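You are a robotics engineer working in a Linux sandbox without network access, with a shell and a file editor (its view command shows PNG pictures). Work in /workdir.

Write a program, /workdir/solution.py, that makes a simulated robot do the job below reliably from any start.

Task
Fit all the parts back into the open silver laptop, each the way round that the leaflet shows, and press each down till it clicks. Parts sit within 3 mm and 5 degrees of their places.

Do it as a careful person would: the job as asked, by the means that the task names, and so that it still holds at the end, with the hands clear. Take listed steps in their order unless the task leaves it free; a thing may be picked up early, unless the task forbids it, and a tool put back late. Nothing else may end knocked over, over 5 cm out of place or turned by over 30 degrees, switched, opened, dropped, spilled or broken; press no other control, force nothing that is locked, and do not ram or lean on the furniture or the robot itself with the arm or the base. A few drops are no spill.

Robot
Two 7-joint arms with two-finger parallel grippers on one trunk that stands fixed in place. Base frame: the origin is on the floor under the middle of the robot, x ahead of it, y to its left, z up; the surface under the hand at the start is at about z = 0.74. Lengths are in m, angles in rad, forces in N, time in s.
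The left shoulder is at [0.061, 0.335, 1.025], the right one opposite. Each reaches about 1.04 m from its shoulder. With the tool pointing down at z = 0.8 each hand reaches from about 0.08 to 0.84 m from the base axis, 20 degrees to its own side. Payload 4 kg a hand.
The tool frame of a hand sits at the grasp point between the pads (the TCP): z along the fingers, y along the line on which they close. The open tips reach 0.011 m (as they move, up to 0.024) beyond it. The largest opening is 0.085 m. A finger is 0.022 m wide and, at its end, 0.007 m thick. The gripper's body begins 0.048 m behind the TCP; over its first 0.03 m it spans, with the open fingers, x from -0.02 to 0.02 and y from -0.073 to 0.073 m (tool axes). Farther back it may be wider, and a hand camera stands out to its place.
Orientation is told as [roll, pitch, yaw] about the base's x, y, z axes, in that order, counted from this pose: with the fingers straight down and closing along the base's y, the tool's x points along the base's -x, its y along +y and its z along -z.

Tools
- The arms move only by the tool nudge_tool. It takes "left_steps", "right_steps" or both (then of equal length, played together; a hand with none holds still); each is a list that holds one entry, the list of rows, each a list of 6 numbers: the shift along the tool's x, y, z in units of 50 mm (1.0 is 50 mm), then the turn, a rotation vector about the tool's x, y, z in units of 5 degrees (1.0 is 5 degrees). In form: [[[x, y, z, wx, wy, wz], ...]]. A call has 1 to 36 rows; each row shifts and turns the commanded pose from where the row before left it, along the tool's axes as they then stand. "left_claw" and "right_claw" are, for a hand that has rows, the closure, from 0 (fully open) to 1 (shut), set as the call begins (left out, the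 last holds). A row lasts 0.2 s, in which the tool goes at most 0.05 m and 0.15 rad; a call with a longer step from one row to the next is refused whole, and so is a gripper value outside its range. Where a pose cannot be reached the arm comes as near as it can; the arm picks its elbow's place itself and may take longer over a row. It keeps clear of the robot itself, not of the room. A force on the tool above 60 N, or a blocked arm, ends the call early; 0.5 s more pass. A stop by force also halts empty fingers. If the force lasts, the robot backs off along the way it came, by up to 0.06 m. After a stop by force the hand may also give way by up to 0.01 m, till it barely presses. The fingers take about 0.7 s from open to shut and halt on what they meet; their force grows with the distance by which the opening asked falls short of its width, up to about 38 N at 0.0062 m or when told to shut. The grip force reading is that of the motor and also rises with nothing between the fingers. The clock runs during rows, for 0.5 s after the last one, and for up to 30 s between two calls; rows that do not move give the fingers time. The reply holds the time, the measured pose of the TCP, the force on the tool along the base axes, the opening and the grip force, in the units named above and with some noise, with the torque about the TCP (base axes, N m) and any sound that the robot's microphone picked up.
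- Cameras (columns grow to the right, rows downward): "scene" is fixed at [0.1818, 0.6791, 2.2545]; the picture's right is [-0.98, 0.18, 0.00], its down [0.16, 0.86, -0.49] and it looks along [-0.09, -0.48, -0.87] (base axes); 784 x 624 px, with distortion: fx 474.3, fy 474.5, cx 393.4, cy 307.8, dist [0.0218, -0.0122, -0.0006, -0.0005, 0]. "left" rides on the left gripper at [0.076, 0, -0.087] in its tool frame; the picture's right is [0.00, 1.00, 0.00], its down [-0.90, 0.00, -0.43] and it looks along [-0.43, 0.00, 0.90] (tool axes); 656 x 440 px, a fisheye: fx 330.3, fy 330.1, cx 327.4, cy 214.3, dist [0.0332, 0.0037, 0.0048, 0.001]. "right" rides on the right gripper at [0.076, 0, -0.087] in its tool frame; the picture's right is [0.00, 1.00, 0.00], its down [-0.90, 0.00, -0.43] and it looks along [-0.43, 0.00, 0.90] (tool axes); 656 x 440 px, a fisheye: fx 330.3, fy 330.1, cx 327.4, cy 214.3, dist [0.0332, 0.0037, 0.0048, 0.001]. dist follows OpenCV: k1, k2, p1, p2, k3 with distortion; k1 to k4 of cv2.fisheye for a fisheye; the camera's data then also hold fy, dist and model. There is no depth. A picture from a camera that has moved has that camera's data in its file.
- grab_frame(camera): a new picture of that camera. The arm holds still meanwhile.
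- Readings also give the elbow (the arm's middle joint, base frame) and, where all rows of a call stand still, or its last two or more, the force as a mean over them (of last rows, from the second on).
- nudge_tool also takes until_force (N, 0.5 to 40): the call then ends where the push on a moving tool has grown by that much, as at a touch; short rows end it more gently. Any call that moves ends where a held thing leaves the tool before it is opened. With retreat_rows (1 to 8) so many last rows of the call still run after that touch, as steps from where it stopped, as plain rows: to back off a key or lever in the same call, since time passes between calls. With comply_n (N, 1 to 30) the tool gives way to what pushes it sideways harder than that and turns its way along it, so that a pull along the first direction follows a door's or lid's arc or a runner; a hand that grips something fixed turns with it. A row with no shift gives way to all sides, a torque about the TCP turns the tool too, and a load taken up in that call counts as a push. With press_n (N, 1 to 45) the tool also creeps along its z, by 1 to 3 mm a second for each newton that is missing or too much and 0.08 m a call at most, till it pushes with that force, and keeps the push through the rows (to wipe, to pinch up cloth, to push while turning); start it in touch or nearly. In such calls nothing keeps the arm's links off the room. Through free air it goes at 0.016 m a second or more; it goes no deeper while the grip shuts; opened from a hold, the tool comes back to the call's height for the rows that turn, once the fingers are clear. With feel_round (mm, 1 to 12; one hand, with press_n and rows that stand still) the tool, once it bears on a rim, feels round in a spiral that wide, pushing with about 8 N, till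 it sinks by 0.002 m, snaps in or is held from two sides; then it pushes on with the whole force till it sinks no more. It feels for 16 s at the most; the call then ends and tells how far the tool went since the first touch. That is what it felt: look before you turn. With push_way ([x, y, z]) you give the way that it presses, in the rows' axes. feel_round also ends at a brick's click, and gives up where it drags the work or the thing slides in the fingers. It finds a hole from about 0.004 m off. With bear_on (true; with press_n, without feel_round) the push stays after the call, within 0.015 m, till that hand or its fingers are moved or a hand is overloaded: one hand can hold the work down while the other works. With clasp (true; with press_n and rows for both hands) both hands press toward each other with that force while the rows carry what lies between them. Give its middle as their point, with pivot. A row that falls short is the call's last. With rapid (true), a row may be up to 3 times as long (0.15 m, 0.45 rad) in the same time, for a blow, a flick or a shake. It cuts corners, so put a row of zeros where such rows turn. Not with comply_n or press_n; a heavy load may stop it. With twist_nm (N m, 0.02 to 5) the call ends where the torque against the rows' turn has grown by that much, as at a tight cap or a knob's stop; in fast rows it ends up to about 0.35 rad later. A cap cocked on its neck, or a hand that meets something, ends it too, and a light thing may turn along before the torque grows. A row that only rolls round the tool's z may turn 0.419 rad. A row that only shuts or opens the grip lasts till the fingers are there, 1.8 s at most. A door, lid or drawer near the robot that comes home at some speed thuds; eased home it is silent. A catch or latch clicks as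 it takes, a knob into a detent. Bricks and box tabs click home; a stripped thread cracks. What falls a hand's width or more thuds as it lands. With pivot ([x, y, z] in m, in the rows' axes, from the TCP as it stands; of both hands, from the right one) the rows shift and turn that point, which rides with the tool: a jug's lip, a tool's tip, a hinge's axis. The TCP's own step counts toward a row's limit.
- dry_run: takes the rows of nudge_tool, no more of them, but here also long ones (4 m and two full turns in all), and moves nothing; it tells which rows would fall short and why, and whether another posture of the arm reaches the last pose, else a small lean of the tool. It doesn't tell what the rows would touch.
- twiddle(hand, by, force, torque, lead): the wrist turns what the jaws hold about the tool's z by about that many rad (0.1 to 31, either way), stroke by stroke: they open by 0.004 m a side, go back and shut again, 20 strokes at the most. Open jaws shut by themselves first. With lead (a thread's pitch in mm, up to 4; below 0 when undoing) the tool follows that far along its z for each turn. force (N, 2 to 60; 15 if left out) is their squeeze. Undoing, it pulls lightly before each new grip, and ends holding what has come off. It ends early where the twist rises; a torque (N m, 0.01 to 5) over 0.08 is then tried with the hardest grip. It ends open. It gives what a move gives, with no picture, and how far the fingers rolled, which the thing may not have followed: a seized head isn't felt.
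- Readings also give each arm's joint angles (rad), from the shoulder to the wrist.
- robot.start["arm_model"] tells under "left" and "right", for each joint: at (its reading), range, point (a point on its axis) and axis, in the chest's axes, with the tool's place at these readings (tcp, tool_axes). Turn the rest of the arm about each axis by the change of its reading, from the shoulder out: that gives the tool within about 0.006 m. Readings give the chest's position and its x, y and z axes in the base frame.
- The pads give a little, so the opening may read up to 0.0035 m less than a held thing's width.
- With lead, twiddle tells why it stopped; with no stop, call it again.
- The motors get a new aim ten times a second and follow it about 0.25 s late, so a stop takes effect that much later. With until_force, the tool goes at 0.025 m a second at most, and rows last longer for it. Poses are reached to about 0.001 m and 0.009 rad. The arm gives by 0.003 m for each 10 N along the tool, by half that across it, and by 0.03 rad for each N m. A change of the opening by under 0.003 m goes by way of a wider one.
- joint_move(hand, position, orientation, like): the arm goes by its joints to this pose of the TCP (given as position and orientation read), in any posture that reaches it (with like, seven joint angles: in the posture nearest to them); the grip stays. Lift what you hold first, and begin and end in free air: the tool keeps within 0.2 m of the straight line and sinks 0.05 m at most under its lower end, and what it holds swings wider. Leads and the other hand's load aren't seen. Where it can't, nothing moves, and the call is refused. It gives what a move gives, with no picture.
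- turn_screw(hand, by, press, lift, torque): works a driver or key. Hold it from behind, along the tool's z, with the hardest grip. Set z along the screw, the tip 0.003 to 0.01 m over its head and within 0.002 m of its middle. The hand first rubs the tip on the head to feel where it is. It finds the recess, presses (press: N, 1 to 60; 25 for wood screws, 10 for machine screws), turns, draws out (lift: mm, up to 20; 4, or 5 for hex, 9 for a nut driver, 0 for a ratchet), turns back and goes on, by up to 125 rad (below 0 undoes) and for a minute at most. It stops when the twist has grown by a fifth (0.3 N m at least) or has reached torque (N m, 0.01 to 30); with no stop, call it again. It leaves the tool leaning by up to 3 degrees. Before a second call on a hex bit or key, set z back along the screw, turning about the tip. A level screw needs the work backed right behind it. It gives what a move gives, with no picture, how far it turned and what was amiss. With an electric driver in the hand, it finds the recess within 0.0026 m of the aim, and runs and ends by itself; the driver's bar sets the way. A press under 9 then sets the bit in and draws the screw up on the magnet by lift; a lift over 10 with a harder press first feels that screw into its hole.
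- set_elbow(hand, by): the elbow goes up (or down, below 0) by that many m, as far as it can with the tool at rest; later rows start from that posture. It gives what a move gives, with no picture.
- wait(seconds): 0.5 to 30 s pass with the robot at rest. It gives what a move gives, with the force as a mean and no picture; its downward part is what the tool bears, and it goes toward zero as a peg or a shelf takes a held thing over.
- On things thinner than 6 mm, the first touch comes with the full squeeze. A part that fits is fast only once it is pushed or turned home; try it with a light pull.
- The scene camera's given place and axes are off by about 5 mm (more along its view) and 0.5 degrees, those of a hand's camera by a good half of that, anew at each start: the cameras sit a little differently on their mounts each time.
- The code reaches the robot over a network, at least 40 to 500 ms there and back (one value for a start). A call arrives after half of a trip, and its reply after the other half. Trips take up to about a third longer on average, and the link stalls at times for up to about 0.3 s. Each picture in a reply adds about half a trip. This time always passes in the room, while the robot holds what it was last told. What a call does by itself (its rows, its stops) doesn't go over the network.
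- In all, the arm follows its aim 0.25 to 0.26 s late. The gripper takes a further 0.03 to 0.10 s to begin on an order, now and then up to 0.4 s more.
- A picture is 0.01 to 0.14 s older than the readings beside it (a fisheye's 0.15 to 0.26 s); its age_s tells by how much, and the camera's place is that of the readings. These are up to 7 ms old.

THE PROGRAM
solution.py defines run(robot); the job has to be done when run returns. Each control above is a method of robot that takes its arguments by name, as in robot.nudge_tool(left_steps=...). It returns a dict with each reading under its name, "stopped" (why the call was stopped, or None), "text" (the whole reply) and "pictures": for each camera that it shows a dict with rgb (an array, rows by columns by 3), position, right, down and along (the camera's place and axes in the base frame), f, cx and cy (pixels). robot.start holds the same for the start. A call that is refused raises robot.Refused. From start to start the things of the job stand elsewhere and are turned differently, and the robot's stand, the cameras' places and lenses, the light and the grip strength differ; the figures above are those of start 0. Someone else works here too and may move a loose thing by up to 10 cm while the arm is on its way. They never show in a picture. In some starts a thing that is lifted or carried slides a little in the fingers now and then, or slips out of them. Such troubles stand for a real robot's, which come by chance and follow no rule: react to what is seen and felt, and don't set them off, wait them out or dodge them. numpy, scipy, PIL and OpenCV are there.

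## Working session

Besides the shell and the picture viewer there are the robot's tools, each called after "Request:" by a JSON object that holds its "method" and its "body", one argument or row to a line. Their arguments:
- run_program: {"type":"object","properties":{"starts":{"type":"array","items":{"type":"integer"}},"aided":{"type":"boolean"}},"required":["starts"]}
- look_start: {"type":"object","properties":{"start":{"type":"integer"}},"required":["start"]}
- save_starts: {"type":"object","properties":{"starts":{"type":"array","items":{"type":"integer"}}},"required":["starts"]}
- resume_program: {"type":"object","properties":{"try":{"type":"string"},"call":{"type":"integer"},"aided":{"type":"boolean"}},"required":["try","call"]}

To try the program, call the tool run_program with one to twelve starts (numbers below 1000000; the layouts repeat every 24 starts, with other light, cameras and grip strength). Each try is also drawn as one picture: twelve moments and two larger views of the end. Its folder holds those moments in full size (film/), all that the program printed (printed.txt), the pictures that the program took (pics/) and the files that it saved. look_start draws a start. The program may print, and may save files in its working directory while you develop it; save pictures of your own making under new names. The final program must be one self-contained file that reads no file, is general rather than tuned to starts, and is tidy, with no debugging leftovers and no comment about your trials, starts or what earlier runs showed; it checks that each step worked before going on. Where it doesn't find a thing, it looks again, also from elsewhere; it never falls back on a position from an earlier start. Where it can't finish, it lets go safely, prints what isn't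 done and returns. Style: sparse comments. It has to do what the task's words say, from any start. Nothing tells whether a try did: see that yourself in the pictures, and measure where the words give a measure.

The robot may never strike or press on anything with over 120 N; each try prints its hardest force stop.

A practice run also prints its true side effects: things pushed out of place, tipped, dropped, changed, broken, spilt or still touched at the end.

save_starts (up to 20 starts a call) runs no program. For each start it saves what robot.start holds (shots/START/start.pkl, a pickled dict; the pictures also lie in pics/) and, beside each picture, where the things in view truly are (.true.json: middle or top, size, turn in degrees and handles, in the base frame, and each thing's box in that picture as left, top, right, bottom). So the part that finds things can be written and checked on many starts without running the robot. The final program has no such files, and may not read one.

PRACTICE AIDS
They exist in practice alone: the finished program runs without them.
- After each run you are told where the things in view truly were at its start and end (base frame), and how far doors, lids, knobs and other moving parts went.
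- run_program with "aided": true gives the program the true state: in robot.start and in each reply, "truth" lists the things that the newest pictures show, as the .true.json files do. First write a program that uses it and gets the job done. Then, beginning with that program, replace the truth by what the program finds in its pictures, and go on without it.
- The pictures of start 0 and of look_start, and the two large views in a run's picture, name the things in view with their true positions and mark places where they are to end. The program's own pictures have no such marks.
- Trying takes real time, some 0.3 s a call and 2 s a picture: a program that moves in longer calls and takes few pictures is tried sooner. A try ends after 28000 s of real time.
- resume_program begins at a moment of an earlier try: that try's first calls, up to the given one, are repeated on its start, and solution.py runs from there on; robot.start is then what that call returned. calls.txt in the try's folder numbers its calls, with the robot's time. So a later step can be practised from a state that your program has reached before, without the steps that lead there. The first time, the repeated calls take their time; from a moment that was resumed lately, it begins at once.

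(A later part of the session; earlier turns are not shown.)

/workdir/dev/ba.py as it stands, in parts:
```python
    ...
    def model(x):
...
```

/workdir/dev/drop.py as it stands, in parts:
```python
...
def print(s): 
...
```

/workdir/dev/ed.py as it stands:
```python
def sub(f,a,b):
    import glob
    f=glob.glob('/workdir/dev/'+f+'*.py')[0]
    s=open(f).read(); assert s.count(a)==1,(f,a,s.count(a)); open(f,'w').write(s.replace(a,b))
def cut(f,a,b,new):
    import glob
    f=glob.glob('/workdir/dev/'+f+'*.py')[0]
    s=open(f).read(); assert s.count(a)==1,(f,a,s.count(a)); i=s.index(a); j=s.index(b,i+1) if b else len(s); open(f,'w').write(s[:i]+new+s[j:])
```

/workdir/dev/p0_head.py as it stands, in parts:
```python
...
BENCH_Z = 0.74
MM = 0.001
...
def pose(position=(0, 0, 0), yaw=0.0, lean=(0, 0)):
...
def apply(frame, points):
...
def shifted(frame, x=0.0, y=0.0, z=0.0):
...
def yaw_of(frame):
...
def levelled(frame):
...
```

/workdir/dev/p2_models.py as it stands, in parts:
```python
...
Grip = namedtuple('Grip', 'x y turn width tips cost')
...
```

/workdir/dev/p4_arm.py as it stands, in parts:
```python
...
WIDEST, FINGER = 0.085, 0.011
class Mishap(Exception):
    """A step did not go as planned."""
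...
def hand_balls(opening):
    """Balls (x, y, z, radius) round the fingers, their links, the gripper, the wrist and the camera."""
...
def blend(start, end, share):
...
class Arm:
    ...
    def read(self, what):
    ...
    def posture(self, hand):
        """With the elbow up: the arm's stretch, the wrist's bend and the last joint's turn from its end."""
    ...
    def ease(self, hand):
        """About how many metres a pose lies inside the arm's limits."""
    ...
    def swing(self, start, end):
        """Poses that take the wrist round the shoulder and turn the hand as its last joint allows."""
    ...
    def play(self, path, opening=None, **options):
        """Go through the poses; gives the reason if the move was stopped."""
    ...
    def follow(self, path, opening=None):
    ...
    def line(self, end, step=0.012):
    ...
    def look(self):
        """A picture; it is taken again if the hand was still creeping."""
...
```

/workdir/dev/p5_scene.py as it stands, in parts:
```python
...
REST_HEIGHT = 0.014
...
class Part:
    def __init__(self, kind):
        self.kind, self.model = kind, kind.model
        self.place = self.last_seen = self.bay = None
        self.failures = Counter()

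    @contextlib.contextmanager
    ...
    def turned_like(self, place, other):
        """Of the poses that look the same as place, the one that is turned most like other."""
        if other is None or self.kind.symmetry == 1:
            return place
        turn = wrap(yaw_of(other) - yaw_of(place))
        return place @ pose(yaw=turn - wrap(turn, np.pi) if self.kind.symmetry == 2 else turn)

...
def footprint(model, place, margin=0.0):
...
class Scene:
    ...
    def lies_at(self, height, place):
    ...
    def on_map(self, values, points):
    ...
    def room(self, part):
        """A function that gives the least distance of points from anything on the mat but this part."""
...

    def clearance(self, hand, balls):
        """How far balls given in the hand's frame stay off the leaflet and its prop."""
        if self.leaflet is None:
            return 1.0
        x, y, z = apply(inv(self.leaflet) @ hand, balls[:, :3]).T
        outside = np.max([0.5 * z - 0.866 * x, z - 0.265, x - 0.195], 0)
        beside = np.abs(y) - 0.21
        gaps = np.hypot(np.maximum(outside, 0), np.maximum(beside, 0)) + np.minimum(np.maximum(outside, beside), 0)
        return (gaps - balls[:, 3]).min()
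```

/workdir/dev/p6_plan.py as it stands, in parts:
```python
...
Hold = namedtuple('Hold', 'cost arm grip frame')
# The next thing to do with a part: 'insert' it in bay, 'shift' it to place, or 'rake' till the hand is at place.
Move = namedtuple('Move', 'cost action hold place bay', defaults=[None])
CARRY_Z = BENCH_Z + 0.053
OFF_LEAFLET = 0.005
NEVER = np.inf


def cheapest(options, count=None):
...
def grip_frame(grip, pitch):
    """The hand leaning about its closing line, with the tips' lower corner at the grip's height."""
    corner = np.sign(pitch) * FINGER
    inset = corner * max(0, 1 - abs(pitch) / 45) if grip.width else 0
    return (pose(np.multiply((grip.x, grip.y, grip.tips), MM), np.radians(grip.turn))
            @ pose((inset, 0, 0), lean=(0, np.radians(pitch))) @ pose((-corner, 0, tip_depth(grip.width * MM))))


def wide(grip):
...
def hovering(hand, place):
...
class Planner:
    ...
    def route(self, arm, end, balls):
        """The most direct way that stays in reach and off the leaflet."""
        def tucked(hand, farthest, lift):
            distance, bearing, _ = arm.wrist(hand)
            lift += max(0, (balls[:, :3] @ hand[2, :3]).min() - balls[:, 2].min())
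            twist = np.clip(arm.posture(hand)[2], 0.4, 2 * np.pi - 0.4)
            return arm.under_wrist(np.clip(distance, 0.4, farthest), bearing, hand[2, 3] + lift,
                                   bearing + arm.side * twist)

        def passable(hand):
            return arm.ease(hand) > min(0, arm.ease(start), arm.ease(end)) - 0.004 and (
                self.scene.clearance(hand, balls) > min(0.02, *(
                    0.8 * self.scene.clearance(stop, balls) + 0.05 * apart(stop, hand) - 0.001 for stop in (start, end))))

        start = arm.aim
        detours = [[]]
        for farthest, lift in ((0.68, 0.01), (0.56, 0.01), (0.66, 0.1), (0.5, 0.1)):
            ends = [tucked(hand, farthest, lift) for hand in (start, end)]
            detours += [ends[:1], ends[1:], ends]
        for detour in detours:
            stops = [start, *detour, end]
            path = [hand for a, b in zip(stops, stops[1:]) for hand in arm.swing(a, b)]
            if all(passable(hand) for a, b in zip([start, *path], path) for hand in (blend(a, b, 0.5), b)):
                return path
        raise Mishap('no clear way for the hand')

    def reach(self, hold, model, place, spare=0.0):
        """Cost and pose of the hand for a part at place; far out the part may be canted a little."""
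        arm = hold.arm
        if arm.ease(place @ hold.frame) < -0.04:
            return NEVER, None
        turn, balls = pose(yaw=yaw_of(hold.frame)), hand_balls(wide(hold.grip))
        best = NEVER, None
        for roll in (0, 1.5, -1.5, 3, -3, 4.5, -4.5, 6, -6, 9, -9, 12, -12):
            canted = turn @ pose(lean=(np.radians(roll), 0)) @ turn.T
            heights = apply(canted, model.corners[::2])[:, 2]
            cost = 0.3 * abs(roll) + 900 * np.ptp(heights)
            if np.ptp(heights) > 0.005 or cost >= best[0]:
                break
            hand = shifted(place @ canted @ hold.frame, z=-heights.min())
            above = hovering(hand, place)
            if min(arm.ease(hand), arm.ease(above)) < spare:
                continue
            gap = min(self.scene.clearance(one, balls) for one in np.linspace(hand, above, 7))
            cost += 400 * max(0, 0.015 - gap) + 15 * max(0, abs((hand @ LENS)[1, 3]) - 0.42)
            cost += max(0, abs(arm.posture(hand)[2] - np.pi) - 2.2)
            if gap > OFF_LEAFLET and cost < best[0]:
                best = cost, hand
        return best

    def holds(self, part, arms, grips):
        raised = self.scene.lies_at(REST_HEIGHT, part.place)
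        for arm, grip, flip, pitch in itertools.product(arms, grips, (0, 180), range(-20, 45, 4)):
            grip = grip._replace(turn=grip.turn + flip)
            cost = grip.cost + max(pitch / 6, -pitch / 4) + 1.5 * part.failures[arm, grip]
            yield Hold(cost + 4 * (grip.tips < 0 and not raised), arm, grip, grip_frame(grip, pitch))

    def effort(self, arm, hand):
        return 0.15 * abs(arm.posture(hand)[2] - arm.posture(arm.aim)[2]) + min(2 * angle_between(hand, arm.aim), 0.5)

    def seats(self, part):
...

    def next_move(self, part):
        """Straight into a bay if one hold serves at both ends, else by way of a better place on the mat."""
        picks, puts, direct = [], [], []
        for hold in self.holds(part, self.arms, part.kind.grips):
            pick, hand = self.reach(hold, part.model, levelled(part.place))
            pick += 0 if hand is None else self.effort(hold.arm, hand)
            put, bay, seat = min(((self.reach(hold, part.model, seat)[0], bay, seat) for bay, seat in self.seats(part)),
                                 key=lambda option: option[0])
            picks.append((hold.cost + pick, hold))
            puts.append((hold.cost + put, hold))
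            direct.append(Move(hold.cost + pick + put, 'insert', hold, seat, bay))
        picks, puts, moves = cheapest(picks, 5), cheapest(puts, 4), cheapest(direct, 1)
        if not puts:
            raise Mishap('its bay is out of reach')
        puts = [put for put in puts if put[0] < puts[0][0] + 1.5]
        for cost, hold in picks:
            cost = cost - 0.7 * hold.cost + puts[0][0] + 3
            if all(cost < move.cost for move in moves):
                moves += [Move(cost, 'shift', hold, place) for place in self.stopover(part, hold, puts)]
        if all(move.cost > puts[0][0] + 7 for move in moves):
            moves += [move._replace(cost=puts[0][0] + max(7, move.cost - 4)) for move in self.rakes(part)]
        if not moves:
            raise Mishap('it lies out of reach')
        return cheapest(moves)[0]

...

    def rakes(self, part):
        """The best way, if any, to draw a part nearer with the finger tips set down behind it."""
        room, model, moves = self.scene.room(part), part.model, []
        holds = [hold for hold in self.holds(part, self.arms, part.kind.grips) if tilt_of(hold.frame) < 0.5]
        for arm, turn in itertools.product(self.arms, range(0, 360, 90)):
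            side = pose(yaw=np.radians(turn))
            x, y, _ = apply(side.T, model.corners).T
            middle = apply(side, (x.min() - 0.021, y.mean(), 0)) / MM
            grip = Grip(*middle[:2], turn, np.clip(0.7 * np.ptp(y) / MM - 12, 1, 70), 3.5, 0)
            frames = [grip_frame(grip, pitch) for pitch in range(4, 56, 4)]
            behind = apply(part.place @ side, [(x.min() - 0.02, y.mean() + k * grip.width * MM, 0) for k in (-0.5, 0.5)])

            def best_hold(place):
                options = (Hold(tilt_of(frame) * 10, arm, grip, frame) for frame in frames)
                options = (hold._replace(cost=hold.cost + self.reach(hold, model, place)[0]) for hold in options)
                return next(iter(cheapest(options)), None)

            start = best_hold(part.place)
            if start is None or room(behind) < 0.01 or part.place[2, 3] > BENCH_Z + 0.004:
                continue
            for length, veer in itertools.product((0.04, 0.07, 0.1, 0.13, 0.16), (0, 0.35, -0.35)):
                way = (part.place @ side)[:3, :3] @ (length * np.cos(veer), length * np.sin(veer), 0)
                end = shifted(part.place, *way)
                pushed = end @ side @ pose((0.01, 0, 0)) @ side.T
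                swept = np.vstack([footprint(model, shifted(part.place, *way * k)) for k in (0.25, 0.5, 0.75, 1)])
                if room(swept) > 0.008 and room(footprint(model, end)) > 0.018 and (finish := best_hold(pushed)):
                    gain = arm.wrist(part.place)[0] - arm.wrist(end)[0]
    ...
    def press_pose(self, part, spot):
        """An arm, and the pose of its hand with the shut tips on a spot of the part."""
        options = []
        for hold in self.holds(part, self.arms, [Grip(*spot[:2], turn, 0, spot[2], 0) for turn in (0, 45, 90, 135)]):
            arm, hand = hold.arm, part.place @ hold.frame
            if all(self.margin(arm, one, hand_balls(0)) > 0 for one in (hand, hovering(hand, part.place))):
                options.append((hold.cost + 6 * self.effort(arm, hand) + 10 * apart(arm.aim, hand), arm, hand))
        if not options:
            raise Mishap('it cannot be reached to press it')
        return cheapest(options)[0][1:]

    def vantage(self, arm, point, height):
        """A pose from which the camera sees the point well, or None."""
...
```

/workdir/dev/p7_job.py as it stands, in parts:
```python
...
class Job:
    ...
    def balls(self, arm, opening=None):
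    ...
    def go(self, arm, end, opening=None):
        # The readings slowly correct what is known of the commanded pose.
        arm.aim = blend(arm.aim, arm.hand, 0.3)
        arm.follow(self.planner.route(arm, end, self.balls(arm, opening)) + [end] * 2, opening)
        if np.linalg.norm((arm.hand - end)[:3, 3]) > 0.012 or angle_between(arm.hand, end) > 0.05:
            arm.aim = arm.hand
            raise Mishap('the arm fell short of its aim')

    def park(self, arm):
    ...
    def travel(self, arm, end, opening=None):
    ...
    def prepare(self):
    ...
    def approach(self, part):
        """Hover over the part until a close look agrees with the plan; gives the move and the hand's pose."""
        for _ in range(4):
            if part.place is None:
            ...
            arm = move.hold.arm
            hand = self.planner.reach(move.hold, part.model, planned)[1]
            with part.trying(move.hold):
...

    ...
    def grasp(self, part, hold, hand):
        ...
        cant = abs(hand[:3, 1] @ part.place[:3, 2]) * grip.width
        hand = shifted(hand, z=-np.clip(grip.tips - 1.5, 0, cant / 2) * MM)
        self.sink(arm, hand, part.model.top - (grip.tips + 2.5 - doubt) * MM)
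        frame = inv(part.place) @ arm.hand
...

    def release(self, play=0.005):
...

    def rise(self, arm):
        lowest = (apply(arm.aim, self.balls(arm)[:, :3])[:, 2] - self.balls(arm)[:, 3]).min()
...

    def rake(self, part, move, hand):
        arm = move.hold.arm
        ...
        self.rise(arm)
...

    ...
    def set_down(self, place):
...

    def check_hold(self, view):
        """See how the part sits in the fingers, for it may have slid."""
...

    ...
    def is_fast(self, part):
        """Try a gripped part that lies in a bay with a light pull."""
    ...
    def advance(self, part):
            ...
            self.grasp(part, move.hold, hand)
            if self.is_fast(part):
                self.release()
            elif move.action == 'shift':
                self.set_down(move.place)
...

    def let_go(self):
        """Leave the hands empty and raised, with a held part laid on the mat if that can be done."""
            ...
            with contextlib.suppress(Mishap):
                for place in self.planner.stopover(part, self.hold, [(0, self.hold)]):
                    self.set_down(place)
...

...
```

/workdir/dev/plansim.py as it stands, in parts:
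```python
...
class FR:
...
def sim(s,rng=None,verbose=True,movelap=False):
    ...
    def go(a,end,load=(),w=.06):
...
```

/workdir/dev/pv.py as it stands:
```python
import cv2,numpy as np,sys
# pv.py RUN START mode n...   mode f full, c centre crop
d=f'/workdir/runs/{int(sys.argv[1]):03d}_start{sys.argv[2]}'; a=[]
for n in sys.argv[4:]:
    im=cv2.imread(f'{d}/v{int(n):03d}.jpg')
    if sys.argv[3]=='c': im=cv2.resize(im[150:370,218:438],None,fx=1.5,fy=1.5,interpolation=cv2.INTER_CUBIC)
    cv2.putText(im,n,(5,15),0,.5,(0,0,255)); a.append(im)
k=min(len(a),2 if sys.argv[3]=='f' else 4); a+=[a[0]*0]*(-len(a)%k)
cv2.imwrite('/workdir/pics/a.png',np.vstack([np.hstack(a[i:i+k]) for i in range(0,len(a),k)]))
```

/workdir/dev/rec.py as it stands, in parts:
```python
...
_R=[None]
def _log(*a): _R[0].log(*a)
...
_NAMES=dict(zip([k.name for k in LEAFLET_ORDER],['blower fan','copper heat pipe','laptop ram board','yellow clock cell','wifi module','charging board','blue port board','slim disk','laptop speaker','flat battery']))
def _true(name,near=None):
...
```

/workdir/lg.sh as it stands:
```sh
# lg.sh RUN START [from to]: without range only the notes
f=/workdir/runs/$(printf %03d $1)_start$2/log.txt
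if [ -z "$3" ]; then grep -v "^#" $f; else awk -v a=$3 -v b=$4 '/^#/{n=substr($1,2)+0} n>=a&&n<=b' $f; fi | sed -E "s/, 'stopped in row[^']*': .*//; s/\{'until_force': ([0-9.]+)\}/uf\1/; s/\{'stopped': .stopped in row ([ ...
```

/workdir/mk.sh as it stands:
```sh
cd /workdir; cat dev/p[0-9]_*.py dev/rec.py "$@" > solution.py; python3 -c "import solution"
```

```bash
cd /workdir/dev && mkdir -p bak1 && cp p[0-9]_*.py bak1/ && python3 - <<'P'
from ed import *
# D
sub('p7',"hand = self.planner.reach(move.hold, part.model, planned)[1]","hand = self.planner.reach(move.hold, part.model, levelled(planned))[1]")
sub('p6',"""            start = best_hold(part.place)
            if start is None or room(behind) < 0.01 or part.place[2, 3] > BENCH_Z + 0.004:""","""            start = best_hold(levelled(part.place))
            if start is None or room(behind) < 0.01 or part.place[2, 3] > BENCH_Z + 0.004:""")
# C
sub('p7',"""        hand = shifted(hand, z=-np.clip(grip.tips - 1.5, 0, cant / 2) * MM)
""","""        thin = grip.tips < 0 and not self.scene.lies_at(REST_HEIGHT, part.place)
        hand = shifted(hand, z=-(np.clip(grip.tips - 1.5, 0, cant / 2) + 1.5 * thin) * MM)
""")
sub('p7',"part.model.top - (grip.tips + 2.5 - doubt) * MM)","part.model.top - (grip.tips + 2.5 - doubt - 1.5 * thin) * MM)")
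P
cd ..; sh lg.sh 18 2409 75 100 | grep -v creep | cut -c1-150 | head -50; python3 dev/pv.py 18 2409 f $(grep grab runs/018_start2409/log.txt | awk '{n=substr($1,2)+0; if(n>75&&n<92)print n}' | head -2)
```

```text
#75 r n=5 d=[113.4,51.6,0.4]  p=[510.4,-180.6,814.5] o=[0.005,0.0,-2.274] F=[0.3,-0.4,-0.9] w=0.0304 g=37.6 
#76 r n=2 d=[53.1,-11.6,0.2] {'claw': 0.619} p=[538.0,-134.5,815.1] o=[-0.002,-0.003,-2.534] F=[0.5,-1.3,0.5] w=0.0326 g=0.1 
#77 r n=1 d=[0.0,0.0,0.0] {'claw': 0.718} p=[537.9,-134.5,816.0] o=[0.0,-0.002,-2.532] F=[-0.15,0.0,0.17] w=0.0238 g=0.1 
  !! advance TEST DROP
#78 r n=3 d=[0.0,0.0,0.0] {'claw': 0.579} p=[537.8,-134.5,815.9] o=[0.0,-0.003,-2.532] F=[0.02,-0.13,-0.12] w=0.0356 g=0.0 
#79 r n=3 d=[0.0,0.0,-25.0]  p=[536.9,-133.5,840.8] o=[0.0,-0.002,-2.532] F=[-0.2,-0.3,0.1] w=0.0356 g=0.2 
#80 r n=4 d=[-3.5,1.4,-52.9] {'claw': 0.0} p=[534.2,-138.0,893.1] o=[0.002,0.003,-2.445] F=[-0.02,-0.08,0.19] w=0.0853 g=0.1 
#81 grab right 
  see ram board r=0.28 0.90 (522 -188.5 740 -157.6) T(522 -189 740 -158 t0)
  == ram board insert left cost 4.7 w=30 frame (0 0 21.6 180) to (570.1 -56.9 756.8 -167.1)
#82 r n=18 d=[-436.1,376.7,-87.0]  p=[296.2,-624.1,978.9] o=[0.002,0.003,-3.1] F=[-0.12,-0.01,0.47] w=0.0853 g=0.0 
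#83 l n=31 d=[950.0,-165.5,166.1] {'claw': 0.506} p=[523.6,-186.8,810.6] o=[0.002,-0.002,0.396] F=[-0.51,-0.51,0.07] w=0.0423 g=0.1 
#84 grab left 
  see ram board r=0.02 0.99 (521.8 -188.5 740 -157.6) T(522 -189 740 -158 t0)
#85 l n=15 d=[0.2,0.1,52.0] uf5 p=[522.1,-189.2,777.9] o=[0.002,-0.002,0.396] F=[-0.7,-0.2,1.3] w=0.0423 g=0.3 STOP11: touch"
  !! grasp the fingers met something on the way down
#86 l n=4 d=[0.0,0.0,-36.3]  p=[522.2,-188.6,814.4] o=[0.0,-0.002,0.396] F=[0.2,0.8,0.2] w=0.0423 g=0.0 
  == ram board insert left cost 5.0 w=30 frame (0 0 21.6 0) to (570.1 -56.9 756.8 -167.1)
#87 l n=25 d=[0.1,0.2,-0.3] {'claw': 0.506} p=[522.1,-188.8,814.5] o=[0.0,-0.002,-2.752] F=[-0.08,-0.02,0.07] w=0.0423 g=0.0 
#88 grab left 
  see ram board r=0.02 0.83 (521.6 -188.8 740 -157.8) T(522 -189 740 -158 t0)
#89 l n=15 d=[-0.3,0.2,52.0] uf5 p=[521.6,-189.9,777.9] o=[-0.002,-0.002,-2.752] F=[-1.4,-1.0,1.6] w=0.0423 g=0.0 STOP11: touch"
  !! grasp the fingers met something on the way down
#90 l n=4 d=[0.0,0.0,-36.3]  p=[521.4,-190.8,814.5] o=[0.0,0.0,-2.752] F=[0.0,0.4,0.0] w=0.0423 g=0.0 
#91 l n=4 d=[-4.0,-0.7,-78.8] {'claw': 0.0} p=[517.6,-194.3,896.2] o=[0.0,-0.005,-2.793] F=[-0.02,0.03,0.88] w=0.0853 g=0.1 
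#92 grab left 
  see ram board r=0.28 0.74 (522.1 -188.6 740 -157.8) T(522 -189 740 -158 t0)
  == ram board insert left cost 5.6 w=30 frame (0 0 21.6 0) to (570.1 -56.9 756.8 -167.1)
#93 l n=4 d=[5.3,-1.1,79.4] {'claw': 0.506} p=[522.1,-188.0,816.9] o=[-0.004,0.004,-2.754] F=[0.31,-0.26,-1.07] w=0.0422 g=0.2 
#94 grab left 
  see ram board r=0.02 0.84 (521.8 -188.7 740 -157.8) T(522 -189 740 -158 t0)
#95 l n=15 d=[-0.3,-0.1,52.0] uf5 p=[522.3,-187.8,777.9] o=[-0.004,0.004,-2.754] F=[0.5,1.4,1.2] w=0.0429 g=0.0 STOP11: touch"
  !! grasp the fingers met something on the way down
#96 l n=4 d=[0.0,0.0,-36.2]  p=[522.0,-186.3,814.7] o=[-0.002,0.004,-2.754] F=[-0.5,-0.6,0.6] w=0.0423 g=0.0 
  == ram board insert right cost 6.1 w=30 frame (0 0 21.6 0) to (570.1 -56.9 756.8 -167.1)
#97 l n=31 d=[-50.7,-779.0,-165.3]  p=[298.3,629.4,982.0] o=[-0.005,0.002,3.104] F=[-0.42,0.16,0.17] w=0.0423 g=0.0 
#98 r n=16 d=[321.6,-393.6,165.1] {'claw': 0.506} p=[520.8,-186.8,814.9] o=[0.0,0.002,-2.751] F=[0.1,0.71,-0.18] w=0.042 g=0.0 
#99 grab right 
  see ram board r=0.02 0.85 (521.8 -188.6 740 -157.6) T(522 -189 740 -158 t0)
#100 r n=15 d=[-0.0,-0.0,52.0] uf5 p=[521.1,-188.5,778.1] o=[-0.002,0.002,-2.751] F=[1.6,-2.1,1.7] w=0.042 g=0.1 STOP10: touch"
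  !! grasp the fingers met something on the way down
```

View /workdir/pics/a.png

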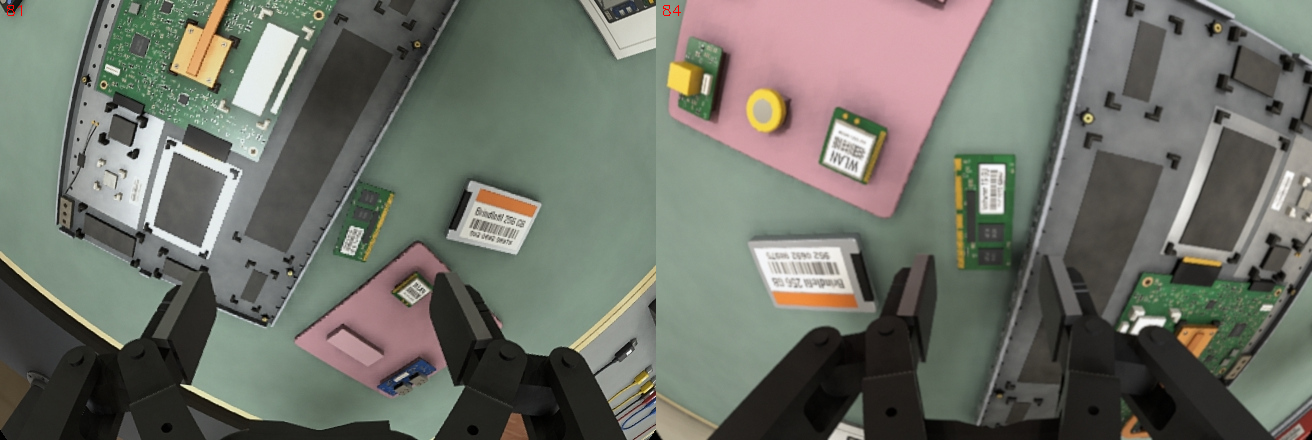

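```bash
cd /workdir/dev && python3 - <<'P'
from ed import *
# B
cut('p6',"    def holds(self, part, arms, grips):","    def effort(",'''    def holds(self, part, grips, pitches=range(-20, 45, 4)):
        raised = self.scene.lies_at(REST_HEIGHT, part.place)
        for plain in grips:
            ways = [(arm, plain._replace(turn=plain.turn + turn)) for arm in self.arms for turn in (0, 180)]
            dislike = plain.cost + 4 * (plain.tips < 0 and not raised) + 2.2 * sum(part.failures[way] for way in ways)
            for (arm, grip), pitch in itertools.product(ways, pitches):
                cost = dislike + max(pitch / 6, -pitch / 4) + part.failures[arm, grip]
                yield Hold(cost, arm, grip, grip_frame(grip, pitch))

''')
sub('p6',"for hold in self.holds(part, self.arms, part.kind.grips):","for hold in self.holds(part, part.kind.grips):")
sub('p6',"in self.holds(part, self.arms, part.kind.grips) if","in self.holds(part, part.kind.grips) if")
sub('p6',"self.holds(part, self.arms, [Grip(","self.holds(part, [Grip(")
# A
sub('p5','''    def clearance(self, hand, balls):''','''    def headroom(self):
        """A function that tells how far balls in a hand's frame stay over what may stand on foreign ground."""
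        depth = cv2.distanceTransform(self.foreign.astype(np.uint8), cv2.DIST_L2, 5) * self.CELL_SIZE
        skyline = BENCH_Z + np.minimum(3 * (depth - 0.01), 0.14)

        def over(hand, balls):
            points = apply(hand, balls[:, :3])
            return (points[:, 2] - balls[:, 3] - self.on_map(skyline, points)).min()
        return over

    def clearance(self, hand, balls):''')
sub('p6','''"""The most direct way that stays in reach and off the leaflet."""''','''"""The most direct way that stays in reach, off the leaflet and high over other people's things."""''')
cut('p6',"        start = arm.aim\n","    def reach(",'''        start, headroom = arm.aim, self.scene.headroom()
        detours, paths = [[]], []
        for farthest, lift in ((0.68, 0.01), (0.56, 0.01), (0.66, 0.1), (0.5, 0.1)):
            ends = [tucked(hand, farthest, lift) for hand in (start, end)]
            detours += [ends[:1], ends[1:], ends]
        for detour in detours:
            stops = [start, *detour, end]
            path = [hand for a, b in zip(stops, stops[1:]) for hand in arm.swing(a, b)]
            if all(passable(hand) for a, b in zip([start, *path], path) for hand in (blend(a, b, 0.5), b)):
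                gaps = [headroom(hand, balls) for hand in (start, *path)]
                if min(gaps) > min(0, gaps[0], gaps[-1]) - 0.01:
                    return path
                paths.append((-min(gaps), path))
        if not paths:
            raise Mishap('no clear way for the hand')
        return cheapest(paths)[0][1]

''')
sub('p7','''        arm.follow(self.planner.route(arm, end, self.balls(arm, opening)) + [end] * 2, opening)
''','''        stopped = arm.play(self.planner.route(arm, end, self.balls(arm, opening)) + [end] * 2, opening)
        if stopped:
            arm.play(arm.line(shifted(arm.aim, z=0.05)))
            raise Mishap(stopped)
''')
P
cd ..; cat dev/plansim.py | head -60; grep -h "left the tool" runs/01[5-8]*/log.txt | grep -v '!!' | sed 's/.*stopped.: //' | cut -c1-300 | head -3;  sh lg.sh 18 2409 195 215 | grep -v creep | cut -c1-190 | head -30
```

```text
exec(open('/workdir/dev/lib.py').read())
import time,sys
class FR:
    def __init__(s,n): s.start=pickle.load(open(f'/workdir/shots/{n}/start.pkl','rb'))
def sim(s,rng=None,verbose=True,movelap=False):
    r=FR(s); arms=[Arm(r,n,r.start) for n in('left','right')]; sc=Scene(); V=startviews(s); th=truth(s)
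    sc.laptop=tpose([t for t in th if t['name']=='silver laptop'][0]); assert sc.find_leaflet(V); sc.leaflet=fit(V,SHEET,sc.leaflet,LYING)[0]
    for k,n in zip(LEAFLET_ORDER,NAMES):
        for p,t in zip([p for p in sc.parts if p.kind is k],[t for t in th if t['name']==n]): p.place=tpose(t)
    sc.map_mat(V,.19); [sc.bare.__ior__(covers(p.model,p.place,sc.cells,.016)) for p in sc.parts if p.place[2,3]<.745]; ok=top_view(V,sc.CENTRE,sc.MAPPED,sc.CELL_SIZE)[2]; c=sc.cells; l=apply(inv(sc.leaflet),c)
    sc.bare|=(cv2.erode(ok,np.ones((3,3)))==0)&(c[...,0]>.25)&(c[...,0]<1)&(abs(c[...,1])<.42)&~((l[...,0]>0)&(abs(l[...,1])<.21))
    pl=Planner(sc,arms); out=[]; tmax=0
    def go(a,end,load=(),w=.06):
        path=pl.route(a,end,np.vstack([hand_balls(w),*(np.r_[q,0] for q in load)])); d=len(path)-len(a.swing(a.aim,end))
        for p,q in zip([a.aim,*path],path): assert np.linalg.norm((p-q)[:3,3])<.05 and angle_between(p,q)<.15
        a.aim=end; return '+%d'%d if d else ''
    park=lambda a:a.under_wrist(0.38,0.9*a.side,0.98,3.1*a.side)
    for a in arms: a.aim=park(a)
    for p in sc.parts:
        if rng is not None and p.place[2,3]<.745:
            room=sc.room(p)
            for _ in range(50):
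                an=rng.uniform(0,6.28); q=shifted(p.place,*(rng.uniform(.05,.1)*np.array([np.cos(an),np.sin(an)])))@pose(yaw=rng.uniform(-.5,.5))
                if room(footprint(p.model,q))>.015: p.place=q; break
        L=[]
        try:
          for it in range(6):
            t0=time.time(); m=pl.next_move(p); tmax=max(tmax,time.time()-t0); a=m.hold.arm
            for o in arms:
                if o is not a: go(o,park(o))
            c1,h=pl.reach(m.hold,p.model,p.place); x=go(a,hovering(h,p.place),w=wide(m.hold.grip)); roll=lambda h:round(abs(np.degrees(np.arcsin(h[2,1]))))
            d=f'{m.action[0]}{a.name[0].upper()}{np.degrees(lean_of(m.hold.frame)[1]):.0f}'+(f'g{m.hold.grip.cost}' if m.hold.grip.cost else '')+(f'r{roll(h)}' if roll(h) else '')+x
            if m.action=='rake':
                way=apply(m.place,(FINGER,0,-.024))-apply(h,(FINGER,0,-.024)); n=np.linalg.norm(way); p.place=shifted(p.place,*(way*(n-.01)/n)[:2]); a.aim=shifted(m.place,z=.05); L.append(d+'(%.2f)'%n); continue
            c2,h2=pl.reach(m.hold,p.model,m.place); d+=(f'R{roll(h2)}' if roll(h2) else '')+go(a,hovering(h2,m.place),apply(inv(m.hold.frame),p.model.corners),m.hold.grip.width*MM).replace('+','*'); L.append(d)
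            p.place=m.place
            if m.action=='insert':
                p.bay=m.bay; b,h=pl.press_pose(p,p.kind.spots[0]); L+=["OTHER"]*(b is not a); go(b,hovering(h,m.place)); break
          else: L.append('LOOP!!')
        except Mishap as e: L.append('FAIL!! '+str(e)+str(show(p.place).round()[[0,1,5]]))
        if L not in(['iL0'],['iR0']) and (verbose or '!!' in L[-1]): out.append(p.kind.name[:4]+' '+' '.join(L))
    if out: print(s,'%.1fs'%tmax,', '.join(out),flush=True)
if __name__=='__main__':
    if len(sys.argv)<2:
        for s in range(24): sim(s)
    else:
        for k in range(int(sys.argv[1])):
            for s in range(24): sim(s,np.random.default_rng(s+100*k),False)
'stopped in row 5 (right hand): the held thing left the tool; the commanded pose is now the measured one', 'stopped in row 5 (right hand)': 'the held thing left the tool; the commanded pose is now the measured one'}
'stopped in row 9 (right hand): the held thing left the tool; the commanded pose is now the measured one', 'stopped in row 9 (right hand)': 'the held thing left the tool; the commanded pose is now the measured one'}
'stopped in row 13 (left hand): the held thing left the tool; the commanded pose is now the measured one', 'stopped in row 13 (left hand)': 'the held thing left the tool; the commanded pose is now the measured one'}
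#195 grab right 
  see clock cell r=0.02 0.63 (484.3 -144.3 753.1 0.2 0 0) T(485 -145 751 150 t180)
  see clock cell r=0.13 0.63 (484.3 -144.3 753.1 0.2 0 0) T(485 -145 751 150 t180)
#196 r n=4 d=[-4.6,-0.6,-74.9] {'claw': 0.0} p=[485.7,-151.2,894.1] o=[-0.002,-0.002,-0.698] F=[-0.17,-0.01,0.62] w=0.0852 g=0.1 
#197 grab right 
  see clock cell r=0.28 0.70 (488.4 -147.5 740 0) T(485 -145 751 150 t180)
  == clock cell insert right cost 0.9 w=20.4 frame (0 0 25.2 0) to (422.3 1.9 752.8 -166.9)
#198 r n=4 d=[0.4,4.1,75.2] {'claw': 0.619} p=[489.0,-150.2,819.5] o=[-0.003,0.0,-0.551] F=[0.48,0.21,-1.06] w=0.0327 g=0.1 
#199 grab right 
  see clock cell r=0.02 0.64 (484.2 -144 754 0) T(485 -145 751 150 t180)
  see clock cell r=0.13 0.64 (484.2 -144 754 0) T(485 -145 751 150 t180)
  !! advance it was not seen clearly
#200 l n=22 d=[360.5,-261.4,-60.6] {'claw': 0.176} p=[617.7,281.5,1036.4] o=[-0.003,0.002,0.311] F=[0.09,-0.12,0.39] w=0.0704 g=0.1 
#201 grab left 
#202 l n=8 d=[222.0,91.4,-1.1] {'claw': 0.176} p=[379.7,301.3,1038.5] o=[-0.002,-0.002,0.311] F=[-0.76,0.04,0.01] w=0.0704 g=0.0 
#203 grab left 
#204 l n=22 d=[-305.2,45.6,59.6]  p=[296.5,628.3,978.0] o=[-0.002,0.002,3.098] F=[-0.26,0.28,-0.28] w=0.0704 g=0.0 
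#205 r n=9 d=[-173.6,-61.6,-221.4] {'claw': 0.176} p=[621.1,-282.8,1037.7] o=[0.002,-0.002,-0.311] F=[0.19,-0.79,0.6] w=0.07 g=0.1 
#206 grab right 
#207 r n=8 d=[223.1,-91.4,-0.8] {'claw': 0.176} p=[381.9,-298.5,1036.6] o=[0.002,-0.002,-0.309] F=[-0.75,-0.17,0.19] w=0.07 g=0.0 
#208 grab right 
#209 r n=22 d=[-306.0,-46.4,59.0]  p=[296.0,-627.0,978.4] o=[-0.002,-0.001,-3.1] F=[-0.03,-0.29,0.27] w=0.07 g=0.0 
  fit_laptop 0.97 (526.2 -39.2 740 -166.9)
  see clock cell r=0.42 0.59 (963.9 -523.2 754 60) T(485 -145 751 150 t180)
#210 l n=21 d=[262.5,-301.7,-60.4] {'claw': 0.176} p=[680.4,442.5,1041.9] o=[0.0,0.0,0.577] F=[0.29,-0.26,0.19] w=0.0704 g=0.0 
#211 grab left 
#212 l n=10 d=[130.7,-297.4,0.6] {'claw': 0.176} p=[658.4,121.7,1041.4] o=[0.0,0.004,0.063] F=[-0.2,-0.41,0.06] w=0.0704 g=0.0 
#213 grab left 
#214 l n=10 d=[300.3,-42.4,0.6] {'claw': 0.176} p=[360.6,95.0,1040.5] o=[0.005,-0.002,-0.255] F=[-0.77,-0.15,0.03] w=0.0704 g=0.0 
#215 grab left 
```

```bash
cd /workdir/dev && python3 - <<'P'
from ed import *
sub('p5',"""        self.kind, self.model = kind, kind.model
        self.place = self.last_seen = self.bay = None
        self.failures = Counter()
""","""        self.kind = self.side = kind
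        self.place = self.last_seen = self.bay = None
        self.failures = Counter()

    @property
    def model(self):
        return self.side.model
""")
sub('p5',"if other is None or self.kind.symmetry == 1:","if other is None or self.side.symmetry == 1:")
sub('p5',"if self.kind.symmetry == 2 else turn","if self.side.symmetry == 2 else turn")
sub('p6',"""# The next thing to do with a part: 'insert' it in bay, 'shift' it to place, or 'rake' till the hand is at place.
""","""# The next thing to do with a part: 'insert' it in bay or 'shift' it, both to place;
# or 'rake' or 'overturn' it, where place is the hand's last pose.
""")
sub('p6',"OFF_LEAFLET = 0.005\n","OFF_LEAFLET = 0.005\nTAKING_PITCH, LEAVING_PITCH = 66, -50\n")
sub('p6',"inset = corner * max(0, 1 - abs(pitch) / 45)","inset = corner * max(-0.25, 1 - abs(pitch) / 45)")
cut('p6',"    def next_move(self, part):","    def rakes(",'''    def picks(self, part):
        """All holds, each with the cost of taking the part with it."""
        for hold in self.holds(part, part.side.grips):
            cost, hand = self.reach(hold, part.model, levelled(part.place))
            yield hold.cost + cost + (0 if hand is None else self.effort(hold.arm, hand)), hold

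    def next_move(self, part):
        moves = self.fitting_moves(part) if part.side is part.kind else self.righting_moves(part)
        if not moves:
            raise Mishap('it lies out of reach')
        return cheapest(moves)[0]

    def fitting_moves(self, part):
        """Straight into a bay if one hold serves at both ends, else by way of a better place on the mat."""
        def suits(place):
            return any(self.reach(put, part.model, place, 0.005)[0] < 0.7 for _, put in puts)

        picks, puts, direct = list(self.picks(part)), [], []
        for pick, hold in picks:
            put, bay, seat = min(((self.reach(hold, part.model, seat)[0], bay, seat) for bay, seat in self.seats(part)),
                                 key=lambda option: option[0])
            puts.append((hold.cost + put, hold))
            direct.append(Move(pick + put, 'insert', hold, seat, bay))
        puts, moves = cheapest(puts, 4), cheapest(direct, 1)
        if not puts:
            raise Mishap('its bay is out of reach')
        puts = [put for put in puts if put[0] < puts[0][0] + 1.5]
        for cost, hold in cheapest(picks, 5):
            cost = cost - 0.7 * hold.cost + puts[0][0] + 3
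            if all(cost < move.cost for move in moves):
                moves += [Move(cost, 'shift', hold, place) for place in self.stopover(part, hold, suits)]
        if all(move.cost > puts[0][0] + 7 for move in moves):
            moves += [move._replace(cost=puts[0][0] + max(7, move.cost - 4)) for move in self.rakes(part)]
        return moves

    def righting_moves(self, part):
        """A part that lies upside down is taken with the hand leaning far one way and let go leaning the other."""
        def has_room(hold, place):
            cost, hand = self.reach(hold, part.model, place, 0.004)
            if cost > 0.7:
                return False
            balls = hand_balls(wide(hold.grip))
            points = apply(hand, balls[:, :3])
            margin = 0.01 if place is part.place else 0.02
            return room(points[points[:, 2] - balls[:, 3] < BENCH_Z + 0.03]) > margin and headroom(hand, balls) > 0

        room, headroom = self.scene.room(part), self.scene.headroom()
        takes = cheapest(self.holds(part, part.side.grips[:1], [TAKING_PITCH]))
        for hold in (hold for hold in takes if has_room(hold, part.place)):
            leave = hold._replace(frame=grip_frame(hold.grip, LEAVING_PITCH))
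            for place in self.stopover(part, leave, functools.partial(has_room, leave)):
                return [Move(hold.cost, 'overturn', hold, place @ leave.frame)]
        for cost, hold in cheapest(self.picks(part), 3):
            for place in self.stopover(part, hold, lambda place: any(has_room(take, place) for take in takes)):
                return [Move(cost, 'shift', hold, place)]
        return []

    def stopover(self, part, hold, suits=lambda place: True):
        """A free place that suits, if there is one, where this hold can leave the part."""
        room, model = self.scene.room(part), part.model
        spots = [spot for spot in self.scene.cells[::6, ::6].reshape(-1, 3) if spot[0] > 0.3 and room(spot[None]) > 0.04]
        spots.sort(key=lambda spot: np.linalg.norm(spot - part.place[:3, 3]) - 3 * min(room(spot[None]), 0.09))
        for spot, turn in itertools.product(spots, sorted(range(-150, 181, 30), key=abs)):
            place = pose(spot, yaw_of(part.place) + np.radians(turn))
            if (hold.arm.ease(place @ hold.frame) > 0.004 and room(footprint(model, place)) > 0.028
                    and self.reach(hold, model, place, 0.004)[0] < 0.7 and suits(place)):
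                return [place]
        return []

''')
sub('p7',"self.planner.stopover(part, self.hold, [(0, self.hold)])","self.planner.stopover(part, self.hold)")
cut('p7',"    def rise(self, arm):","    def rake(",'''    def lowest(self, arm, hand):
        balls = self.balls(arm)
        return (apply(hand, balls[:, :3])[:, 2] - balls[:, 3]).min()

    def rise(self, arm, height=CARRY_Z):
        missing = height - 0.003 - self.lowest(arm, arm.aim)
        if missing > 0.009:
            arm.follow(arm.line(shifted(arm.aim, z=missing)))

''')
sub('p7',"    def check_hold(self, view):",'''    def overturn(self, hand):
        arm = self.hold.arm
        hand = shifted(hand, z=BENCH_Z + 0.002 - self.lowest(arm, hand))
        self.rise(arm, BENCH_Z + 0.085)
        self.go(arm, shifted(hand, z=0.07))
        arm.play(arm.line(hand, 0.004), until_force=3)
        self.release(0.016)
        self.part.place = None

    def check_hold(self, view):''')
sub('p7',"""            if self.is_fast(part):
                self.release()
""","""            if move.action == 'overturn':
                self.overturn(move.place)
            elif part.side is part.kind and self.is_fast(part):
                self.release()
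""")
P
cat > over1.py <<'P'
# experiment: overturn upright parts, photograph the undersides
def _work(self):
    self.prepare(); sc=self.scene
    Planner.fitting_moves=Planner.righting_moves
    for k in _WHICH:
        part=self.part=sc.parts[k]
        for attempt in range(5):
            try:
                move,hand=self.approach(part); self.grasp(part,move.hold,hand)
                if move.action=='shift': self.set_down(move.place); self.rise(move.hold.arm); continue
                self.overturn(move.place); arm=move.hold.arm; self.rise(arm)
                p=np.r_[part.last_seen[:2,3],BENCH_Z]
                self.travel(arm,self.planner.vantage(arm,p,0.16),WIDEST); arm.look(); _log('RESULT',part.kind.name,_true(part.kind.name,part.last_seen))
                t=min((t for t in _R[0].truth if t['name']==_NAMES[part.kind.name]),key=lambda t:np.linalg.norm(t['centre']-p))
                part.place=pose((*t['centre'][:2],BENCH_Z),np.radians(t['yaw'])); break
            except Mishap as e:
                print(part.kind.name,e); self.let_go()
Job.work=_work
_WHICH=[2,3,4,5,6,8,7,0]
P
cat > plan2.py <<'P'
exec(open('/workdir/dev/plansim.py').read().split("    for p in sc.parts:\n        if rng")[0]+'''
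    for k,p in enumerate(sc.parts):
        if k not in (2,3,8): p.bay=p.kind.bays[0]; continue
        L=[]
        try:
          for it in range(3):
            t0=time.time(); ms=pl.righting_moves(p); tmax=max(tmax,time.time()-t0)
            if not ms: raise Mishap('none')
            m=ms[0]; a=m.hold.arm
            for o in arms:
                if o is not a: go(o,park(o))
            h=pl.reach(m.hold,p.model,p.place)[1]; L.append(m.action[0]+a.name[0].upper()+go(a,hovering(h,p.place)))
            if m.action=='overturn': a.aim=shifted(h,z=.085); L.append(go(a,shifted(m.place,z=.075))); L.append(str(np.round(a.posture(h),1))); break
            go(a,hovering(m.place@m.hold.frame,m.place)); p.place=m.place
        except Mishap as e: L.append('FAIL!! '+str(e))
        out.append(' '.join(L)); p.bay=p.kind.bays[0]
    print(s,'%.1fs'%tmax,', '.join(out),flush=True)
for s in range(24): sim(s)
''')
P
cd ..; python3 dev/plan2.py
```

```text
0 0.3s sR oR  [0.7 0.8 5.8], sR oR+-10  [0.7 0.7 5.8], sL oR  [0.7 0.6 0.9]
1 0.3s sR oR +1 [0.7 0.5 1. ], sR oR+-5  [0.7 0.5 5.3], oL+-9  [0.6 0.6 5.8]
2 0.2s sR oR+-6  [0.7 0.6 5.4], sR oR+-6 +-1 [0.7 0.6 5.4], sL oL  [0.7 0.7 0.5]
3 0.2s sR oL  [0.7 0.6 0.7], sR+2 oL  [0.7 0.6 0.8], sR oL  [0.6 0.8 5.8]
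4 0.3s sR+4 oR +2 [0.6 0.8 5.8], sR oL  [0.7 0.6 0.9], sR oR  [0.7 0.6 0.8]
5 0.2s sR oL  [0.7 0.6 0.7], sR+2 oR +2 [0.6 0.8 5.8], oR  [0.6 0.7 0.6]
6 0.2s sR oL  [0.7 0.6 0.8], sR+4 oL  [0.7 0.6 0.8], sR oL  [0.7 0.8 5.8]
7 0.6s sR oR  [0.7 0.5 0.9], sR oR  [0.7 0.5 0.9], sL oL+2  [0.6 0.5 5.8]
8 0.5s sR oL  [0.7 0.7 0.7], sR oL  [0.7 0.7 0.7], oL +-1 [0.7 0.7 0.6]
9 0.4s sL oL +2 [0.7 0.6 0.8], sR oR +2 [0.6 0.5 5.6], sR oL +2 [0.7 0.7 0.6]
10 0.7s sR oL  [0.6 0.6 0.6], sR+1 oL  [0.6 0.6 0.6], sL oL+-6  [0.6 0.8 0.4]
11 0.3s sR oL  [0.6 0.5 0.6], sR oL  [0.6 0.4 0.7], sL oL  [0.7 0.7 0.5]
12 0.2s sR+3 oR  [0.7 0.7 5.7], sR oR  [0.7 0.7 5.7], sL oL  [0.7 0.4 1. ]
13 0.3s sR+1 oR  [0.7 0.8 5.9], sR oR  [0.7 0.8 5.9], sL oL  [0.7 0.8 5.8]
14 0.6s sR oL  [0.7 0.7 0.6], sR oL  [0.6 0.7 0.5], sL oL  [0.7 0.5 5.4]
15 0.8s sR oL  [0.6 0.7 0.5], sR+3 oL  [0.6 0.7 0.5], sL oL+2  [0.6 0.5 5.8]
16 0.9s sR oL +3 [0.7 0.7 0.7], sR oL +3 [0.7 0.7 0.8], sR oL +3 [0.7 0.7 0.6]
17 0.2s sR oR  [0.7 0.5 1. ], sR oR+-3  [0.7 0.5 1. ], sL oL+-3  [0.6 0.6 5.8]
18 0.5s sL oL  [0.6 0.7 0.5], sR+1 oR  [0.7 0.6 5.4], sL oL  [0.6 0.8 0.5]
19 0.4s sR oL  [0.6 0.5 0.5], sR oL  [0.6 0.5 0.5], sL oL+-6  [0.7 0.6 5.4]
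20 3.3s FAIL!! none, FAIL!! none, sL+4 oL+4  [0.7 0.6 5.5]
21 0.4s sR oR  [0.7 0.7 0.6], sR oR+-3  [0.7 0.5 5.3], sR oR  [0.7 0.8 5.8]
22 0.7s sR oL  [0.6 0.7 0.5], sR oL  [0.6 0.7 0.6], sR oL  [0.6 0.6 0.7]
23 4.7s sL oL  [0.7 0.6 0.9], FAIL!! none, sL oL  [0.7 0.7 5.6]
```

```bash
cd /workdir && sh mk.sh dev/over1.py
```

```text
(no output)
```

Request:
{"method": "run_program", "body": {
  "starts": [0,5],
  "aided": true
}}

```text
start 0: the program ran to its end; ended at 651 s after 233 calls; force stops 0; side effects: none; picture: runs/019_start0/film.png
truly, at the start (base frame, m): silver laptop middle [0.71, -0.048, 0.75], turned -90.0 degrees; blower fan middle [0.895, 0.237, 0.745], turned 98.0 degrees; copper heat pipe middle [0.712, 0.215, 0.744], turned 16.0 degrees; laptop ram board middle [0.678, -0.3, 0.756], turned -92.0 degrees; wifi module middle [0.765, -0.285, 0.756], turned -92.0 degrees; yellow clock cell middle [0.764, -0.332, 0.757], turned -92.0 degrees; slim disk middle [0.523, -0.309, 0.744], turned -62.0 degrees; blue port board middle [0.678, -0.38, 0.758], turned -92.0 degrees; charging board middle [0.762, -0.382, 0.76], turned -92.0 degrees; flat battery middle [0.731, 0.337, 0.745], turned -1.0 degrees; laptop speaker middle [0.521, 0.056, 0.745], turned 164.0 degrees; laptop speaker middle [0.447, -0.002, 0.745], turned -51.0 degrees; pink parts rest middle [0.715, -0.333, 0.747], turned -92.0 degrees
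truly, at the end (base frame, m): silver laptop middle [0.71, -0.048, 0.75], turned -90.0 degrees; blower fan middle [0.416, 0.157, 0.745], turned 157.0 degrees; copper heat pipe middle [0.712, 0.215, 0.744], turned 16.0 degrees; laptop ram board middle [0.5, -0.171, 0.742], turned 117.0 degrees; wifi module middle [0.53, -0.084, 0.742], turned 13.0 degrees; yellow clock cell middle [0.533, -0.434, 0.743], turned 142.0 degrees; slim disk middle [0.538, -0.33, 0.744], turned 121.0 degrees; blue port board middle [0.524, 0.191, 0.744], turned -122.0 degrees; charging board middle [0.37, -0.125, 0.746], turned 95.0 degrees; flat battery middle [0.731, 0.337, 0.745], turned -1.0 degrees; laptop speaker middle [0.503, 0.064, 0.745], turned -43.0 degrees; laptop speaker middle [0.447, -0.002, 0.745], turned -51.0 degrees; cooler fan middle [0.623, 0.588, 0.753], turned -90.0 degrees; finned heat sink middle [0.643, 0.49, 0.763], turned -90.0 degrees
speaker the fingers met something on the way down
Not fitted: fan, heat pipe, ram board, clock cell, wifi module, charging board, port board, disk, speaker, speaker, battery

start 5: the program ran to its end; ended at 561 s after 215 calls; force stops 0; side effects: none; picture: runs/019_start5/film.png
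truly, at the start (base frame, m): silver laptop middle [0.63, 0.04, 0.75], turned -86.0 degrees; blower fan middle [0.347, 0.236, 0.745], turned -71.0 degrees; copper heat pipe middle [0.648, 0.327, 0.744], turned -103.0 degrees; laptop ram board middle [0.531, -0.228, 0.756], turned -80.0 degrees; wifi module middle [0.612, -0.195, 0.756], turned -80.0 degrees; yellow clock cell middle [0.621, -0.242, 0.757], turned -80.0 degrees; slim disk middle [0.739, -0.314, 0.744], turned 34.0 degrees; blue port board middle [0.546, -0.306, 0.758], turned -80.0 degrees; charging board middle [0.629, -0.292, 0.76], turned -80.0 degrees; flat battery middle [0.866, 0.291, 0.745], turned 170.0 degrees; laptop speaker middle [0.367, 0.045, 0.745], turned -24.0 degrees; laptop speaker middle [0.433, 0.312, 0.745], turned 69.0 degrees; pink parts rest middle [0.574, -0.253, 0.747], turned -80.0 degrees; power module middle [0.543, 0.512, 0.766], turned -90.0 degrees; red ram stick middle [0.685, 0.508, 0.763], turned -90.0 degrees; finned heat sink middle [0.543, 0.59, 0.763], turned -90.0 degrees
truly, at the end (base frame, m): silver laptop middle [0.63, 0.04, 0.75], turned -86.0 degrees; blower fan middle [0.349, 0.249, 0.745], turned -45.0 degrees; copper heat pipe middle [0.648, 0.327, 0.744], turned -103.0 degrees; laptop ram board middle [0.413, -0.143, 0.742], turned -139.0 degrees; wifi module middle [0.381, 0.13, 0.742], turned -109.0 degrees; yellow clock cell middle [0.441, -0.018, 0.743], turned 20.0 degrees; slim disk middle [0.739, -0.314, 0.744], turned 34.0 degrees; blue port board middle [0.546, -0.306, 0.758], turned -80.0 degrees; charging board middle [0.339, -0.075, 0.746], turned -51.0 degrees; flat battery middle [0.866, 0.291, 0.745], turned 170.0 degrees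; laptop speaker middle [0.367, 0.045, 0.745], turned -24.0 degrees; laptop speaker middle [0.501, 0.315, 0.745], turned 99.0 degrees; power module middle [0.543, 0.512, 0.766], turned -90.0 degrees; card rack middle [0.623, 0.612, 0.747], turned -90.0 degrees; black video plug middle [0.625, -0.565, 0.745], turned -90.0 degrees
ram board the fingers did not close on it as they should
ram board the fingers met something on the way down
ram board the fingers met something on the way down
ram board the fingers met something on the way down
wifi module the fingers did not close on it as they should
wifi module the fingers did not close on it as they should
wifi module the fingers did not close on it as they should
wifi module the fingers did not close on it as they should
port board it lies out of reach
port board it lies out of reach
port board it lies out of reach
port board it lies out of reach
port board it lies out of reach
speaker the arm fell short of its aim
disk it lies out of reach
disk it lies out of reach
disk it lies out of reach
disk it lies out of reach
disk it lies out of reach
Not fitted: fan, heat pipe, ram board, clock cell, wifi module, charging board, port board, disk, speaker, speaker, battery
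```

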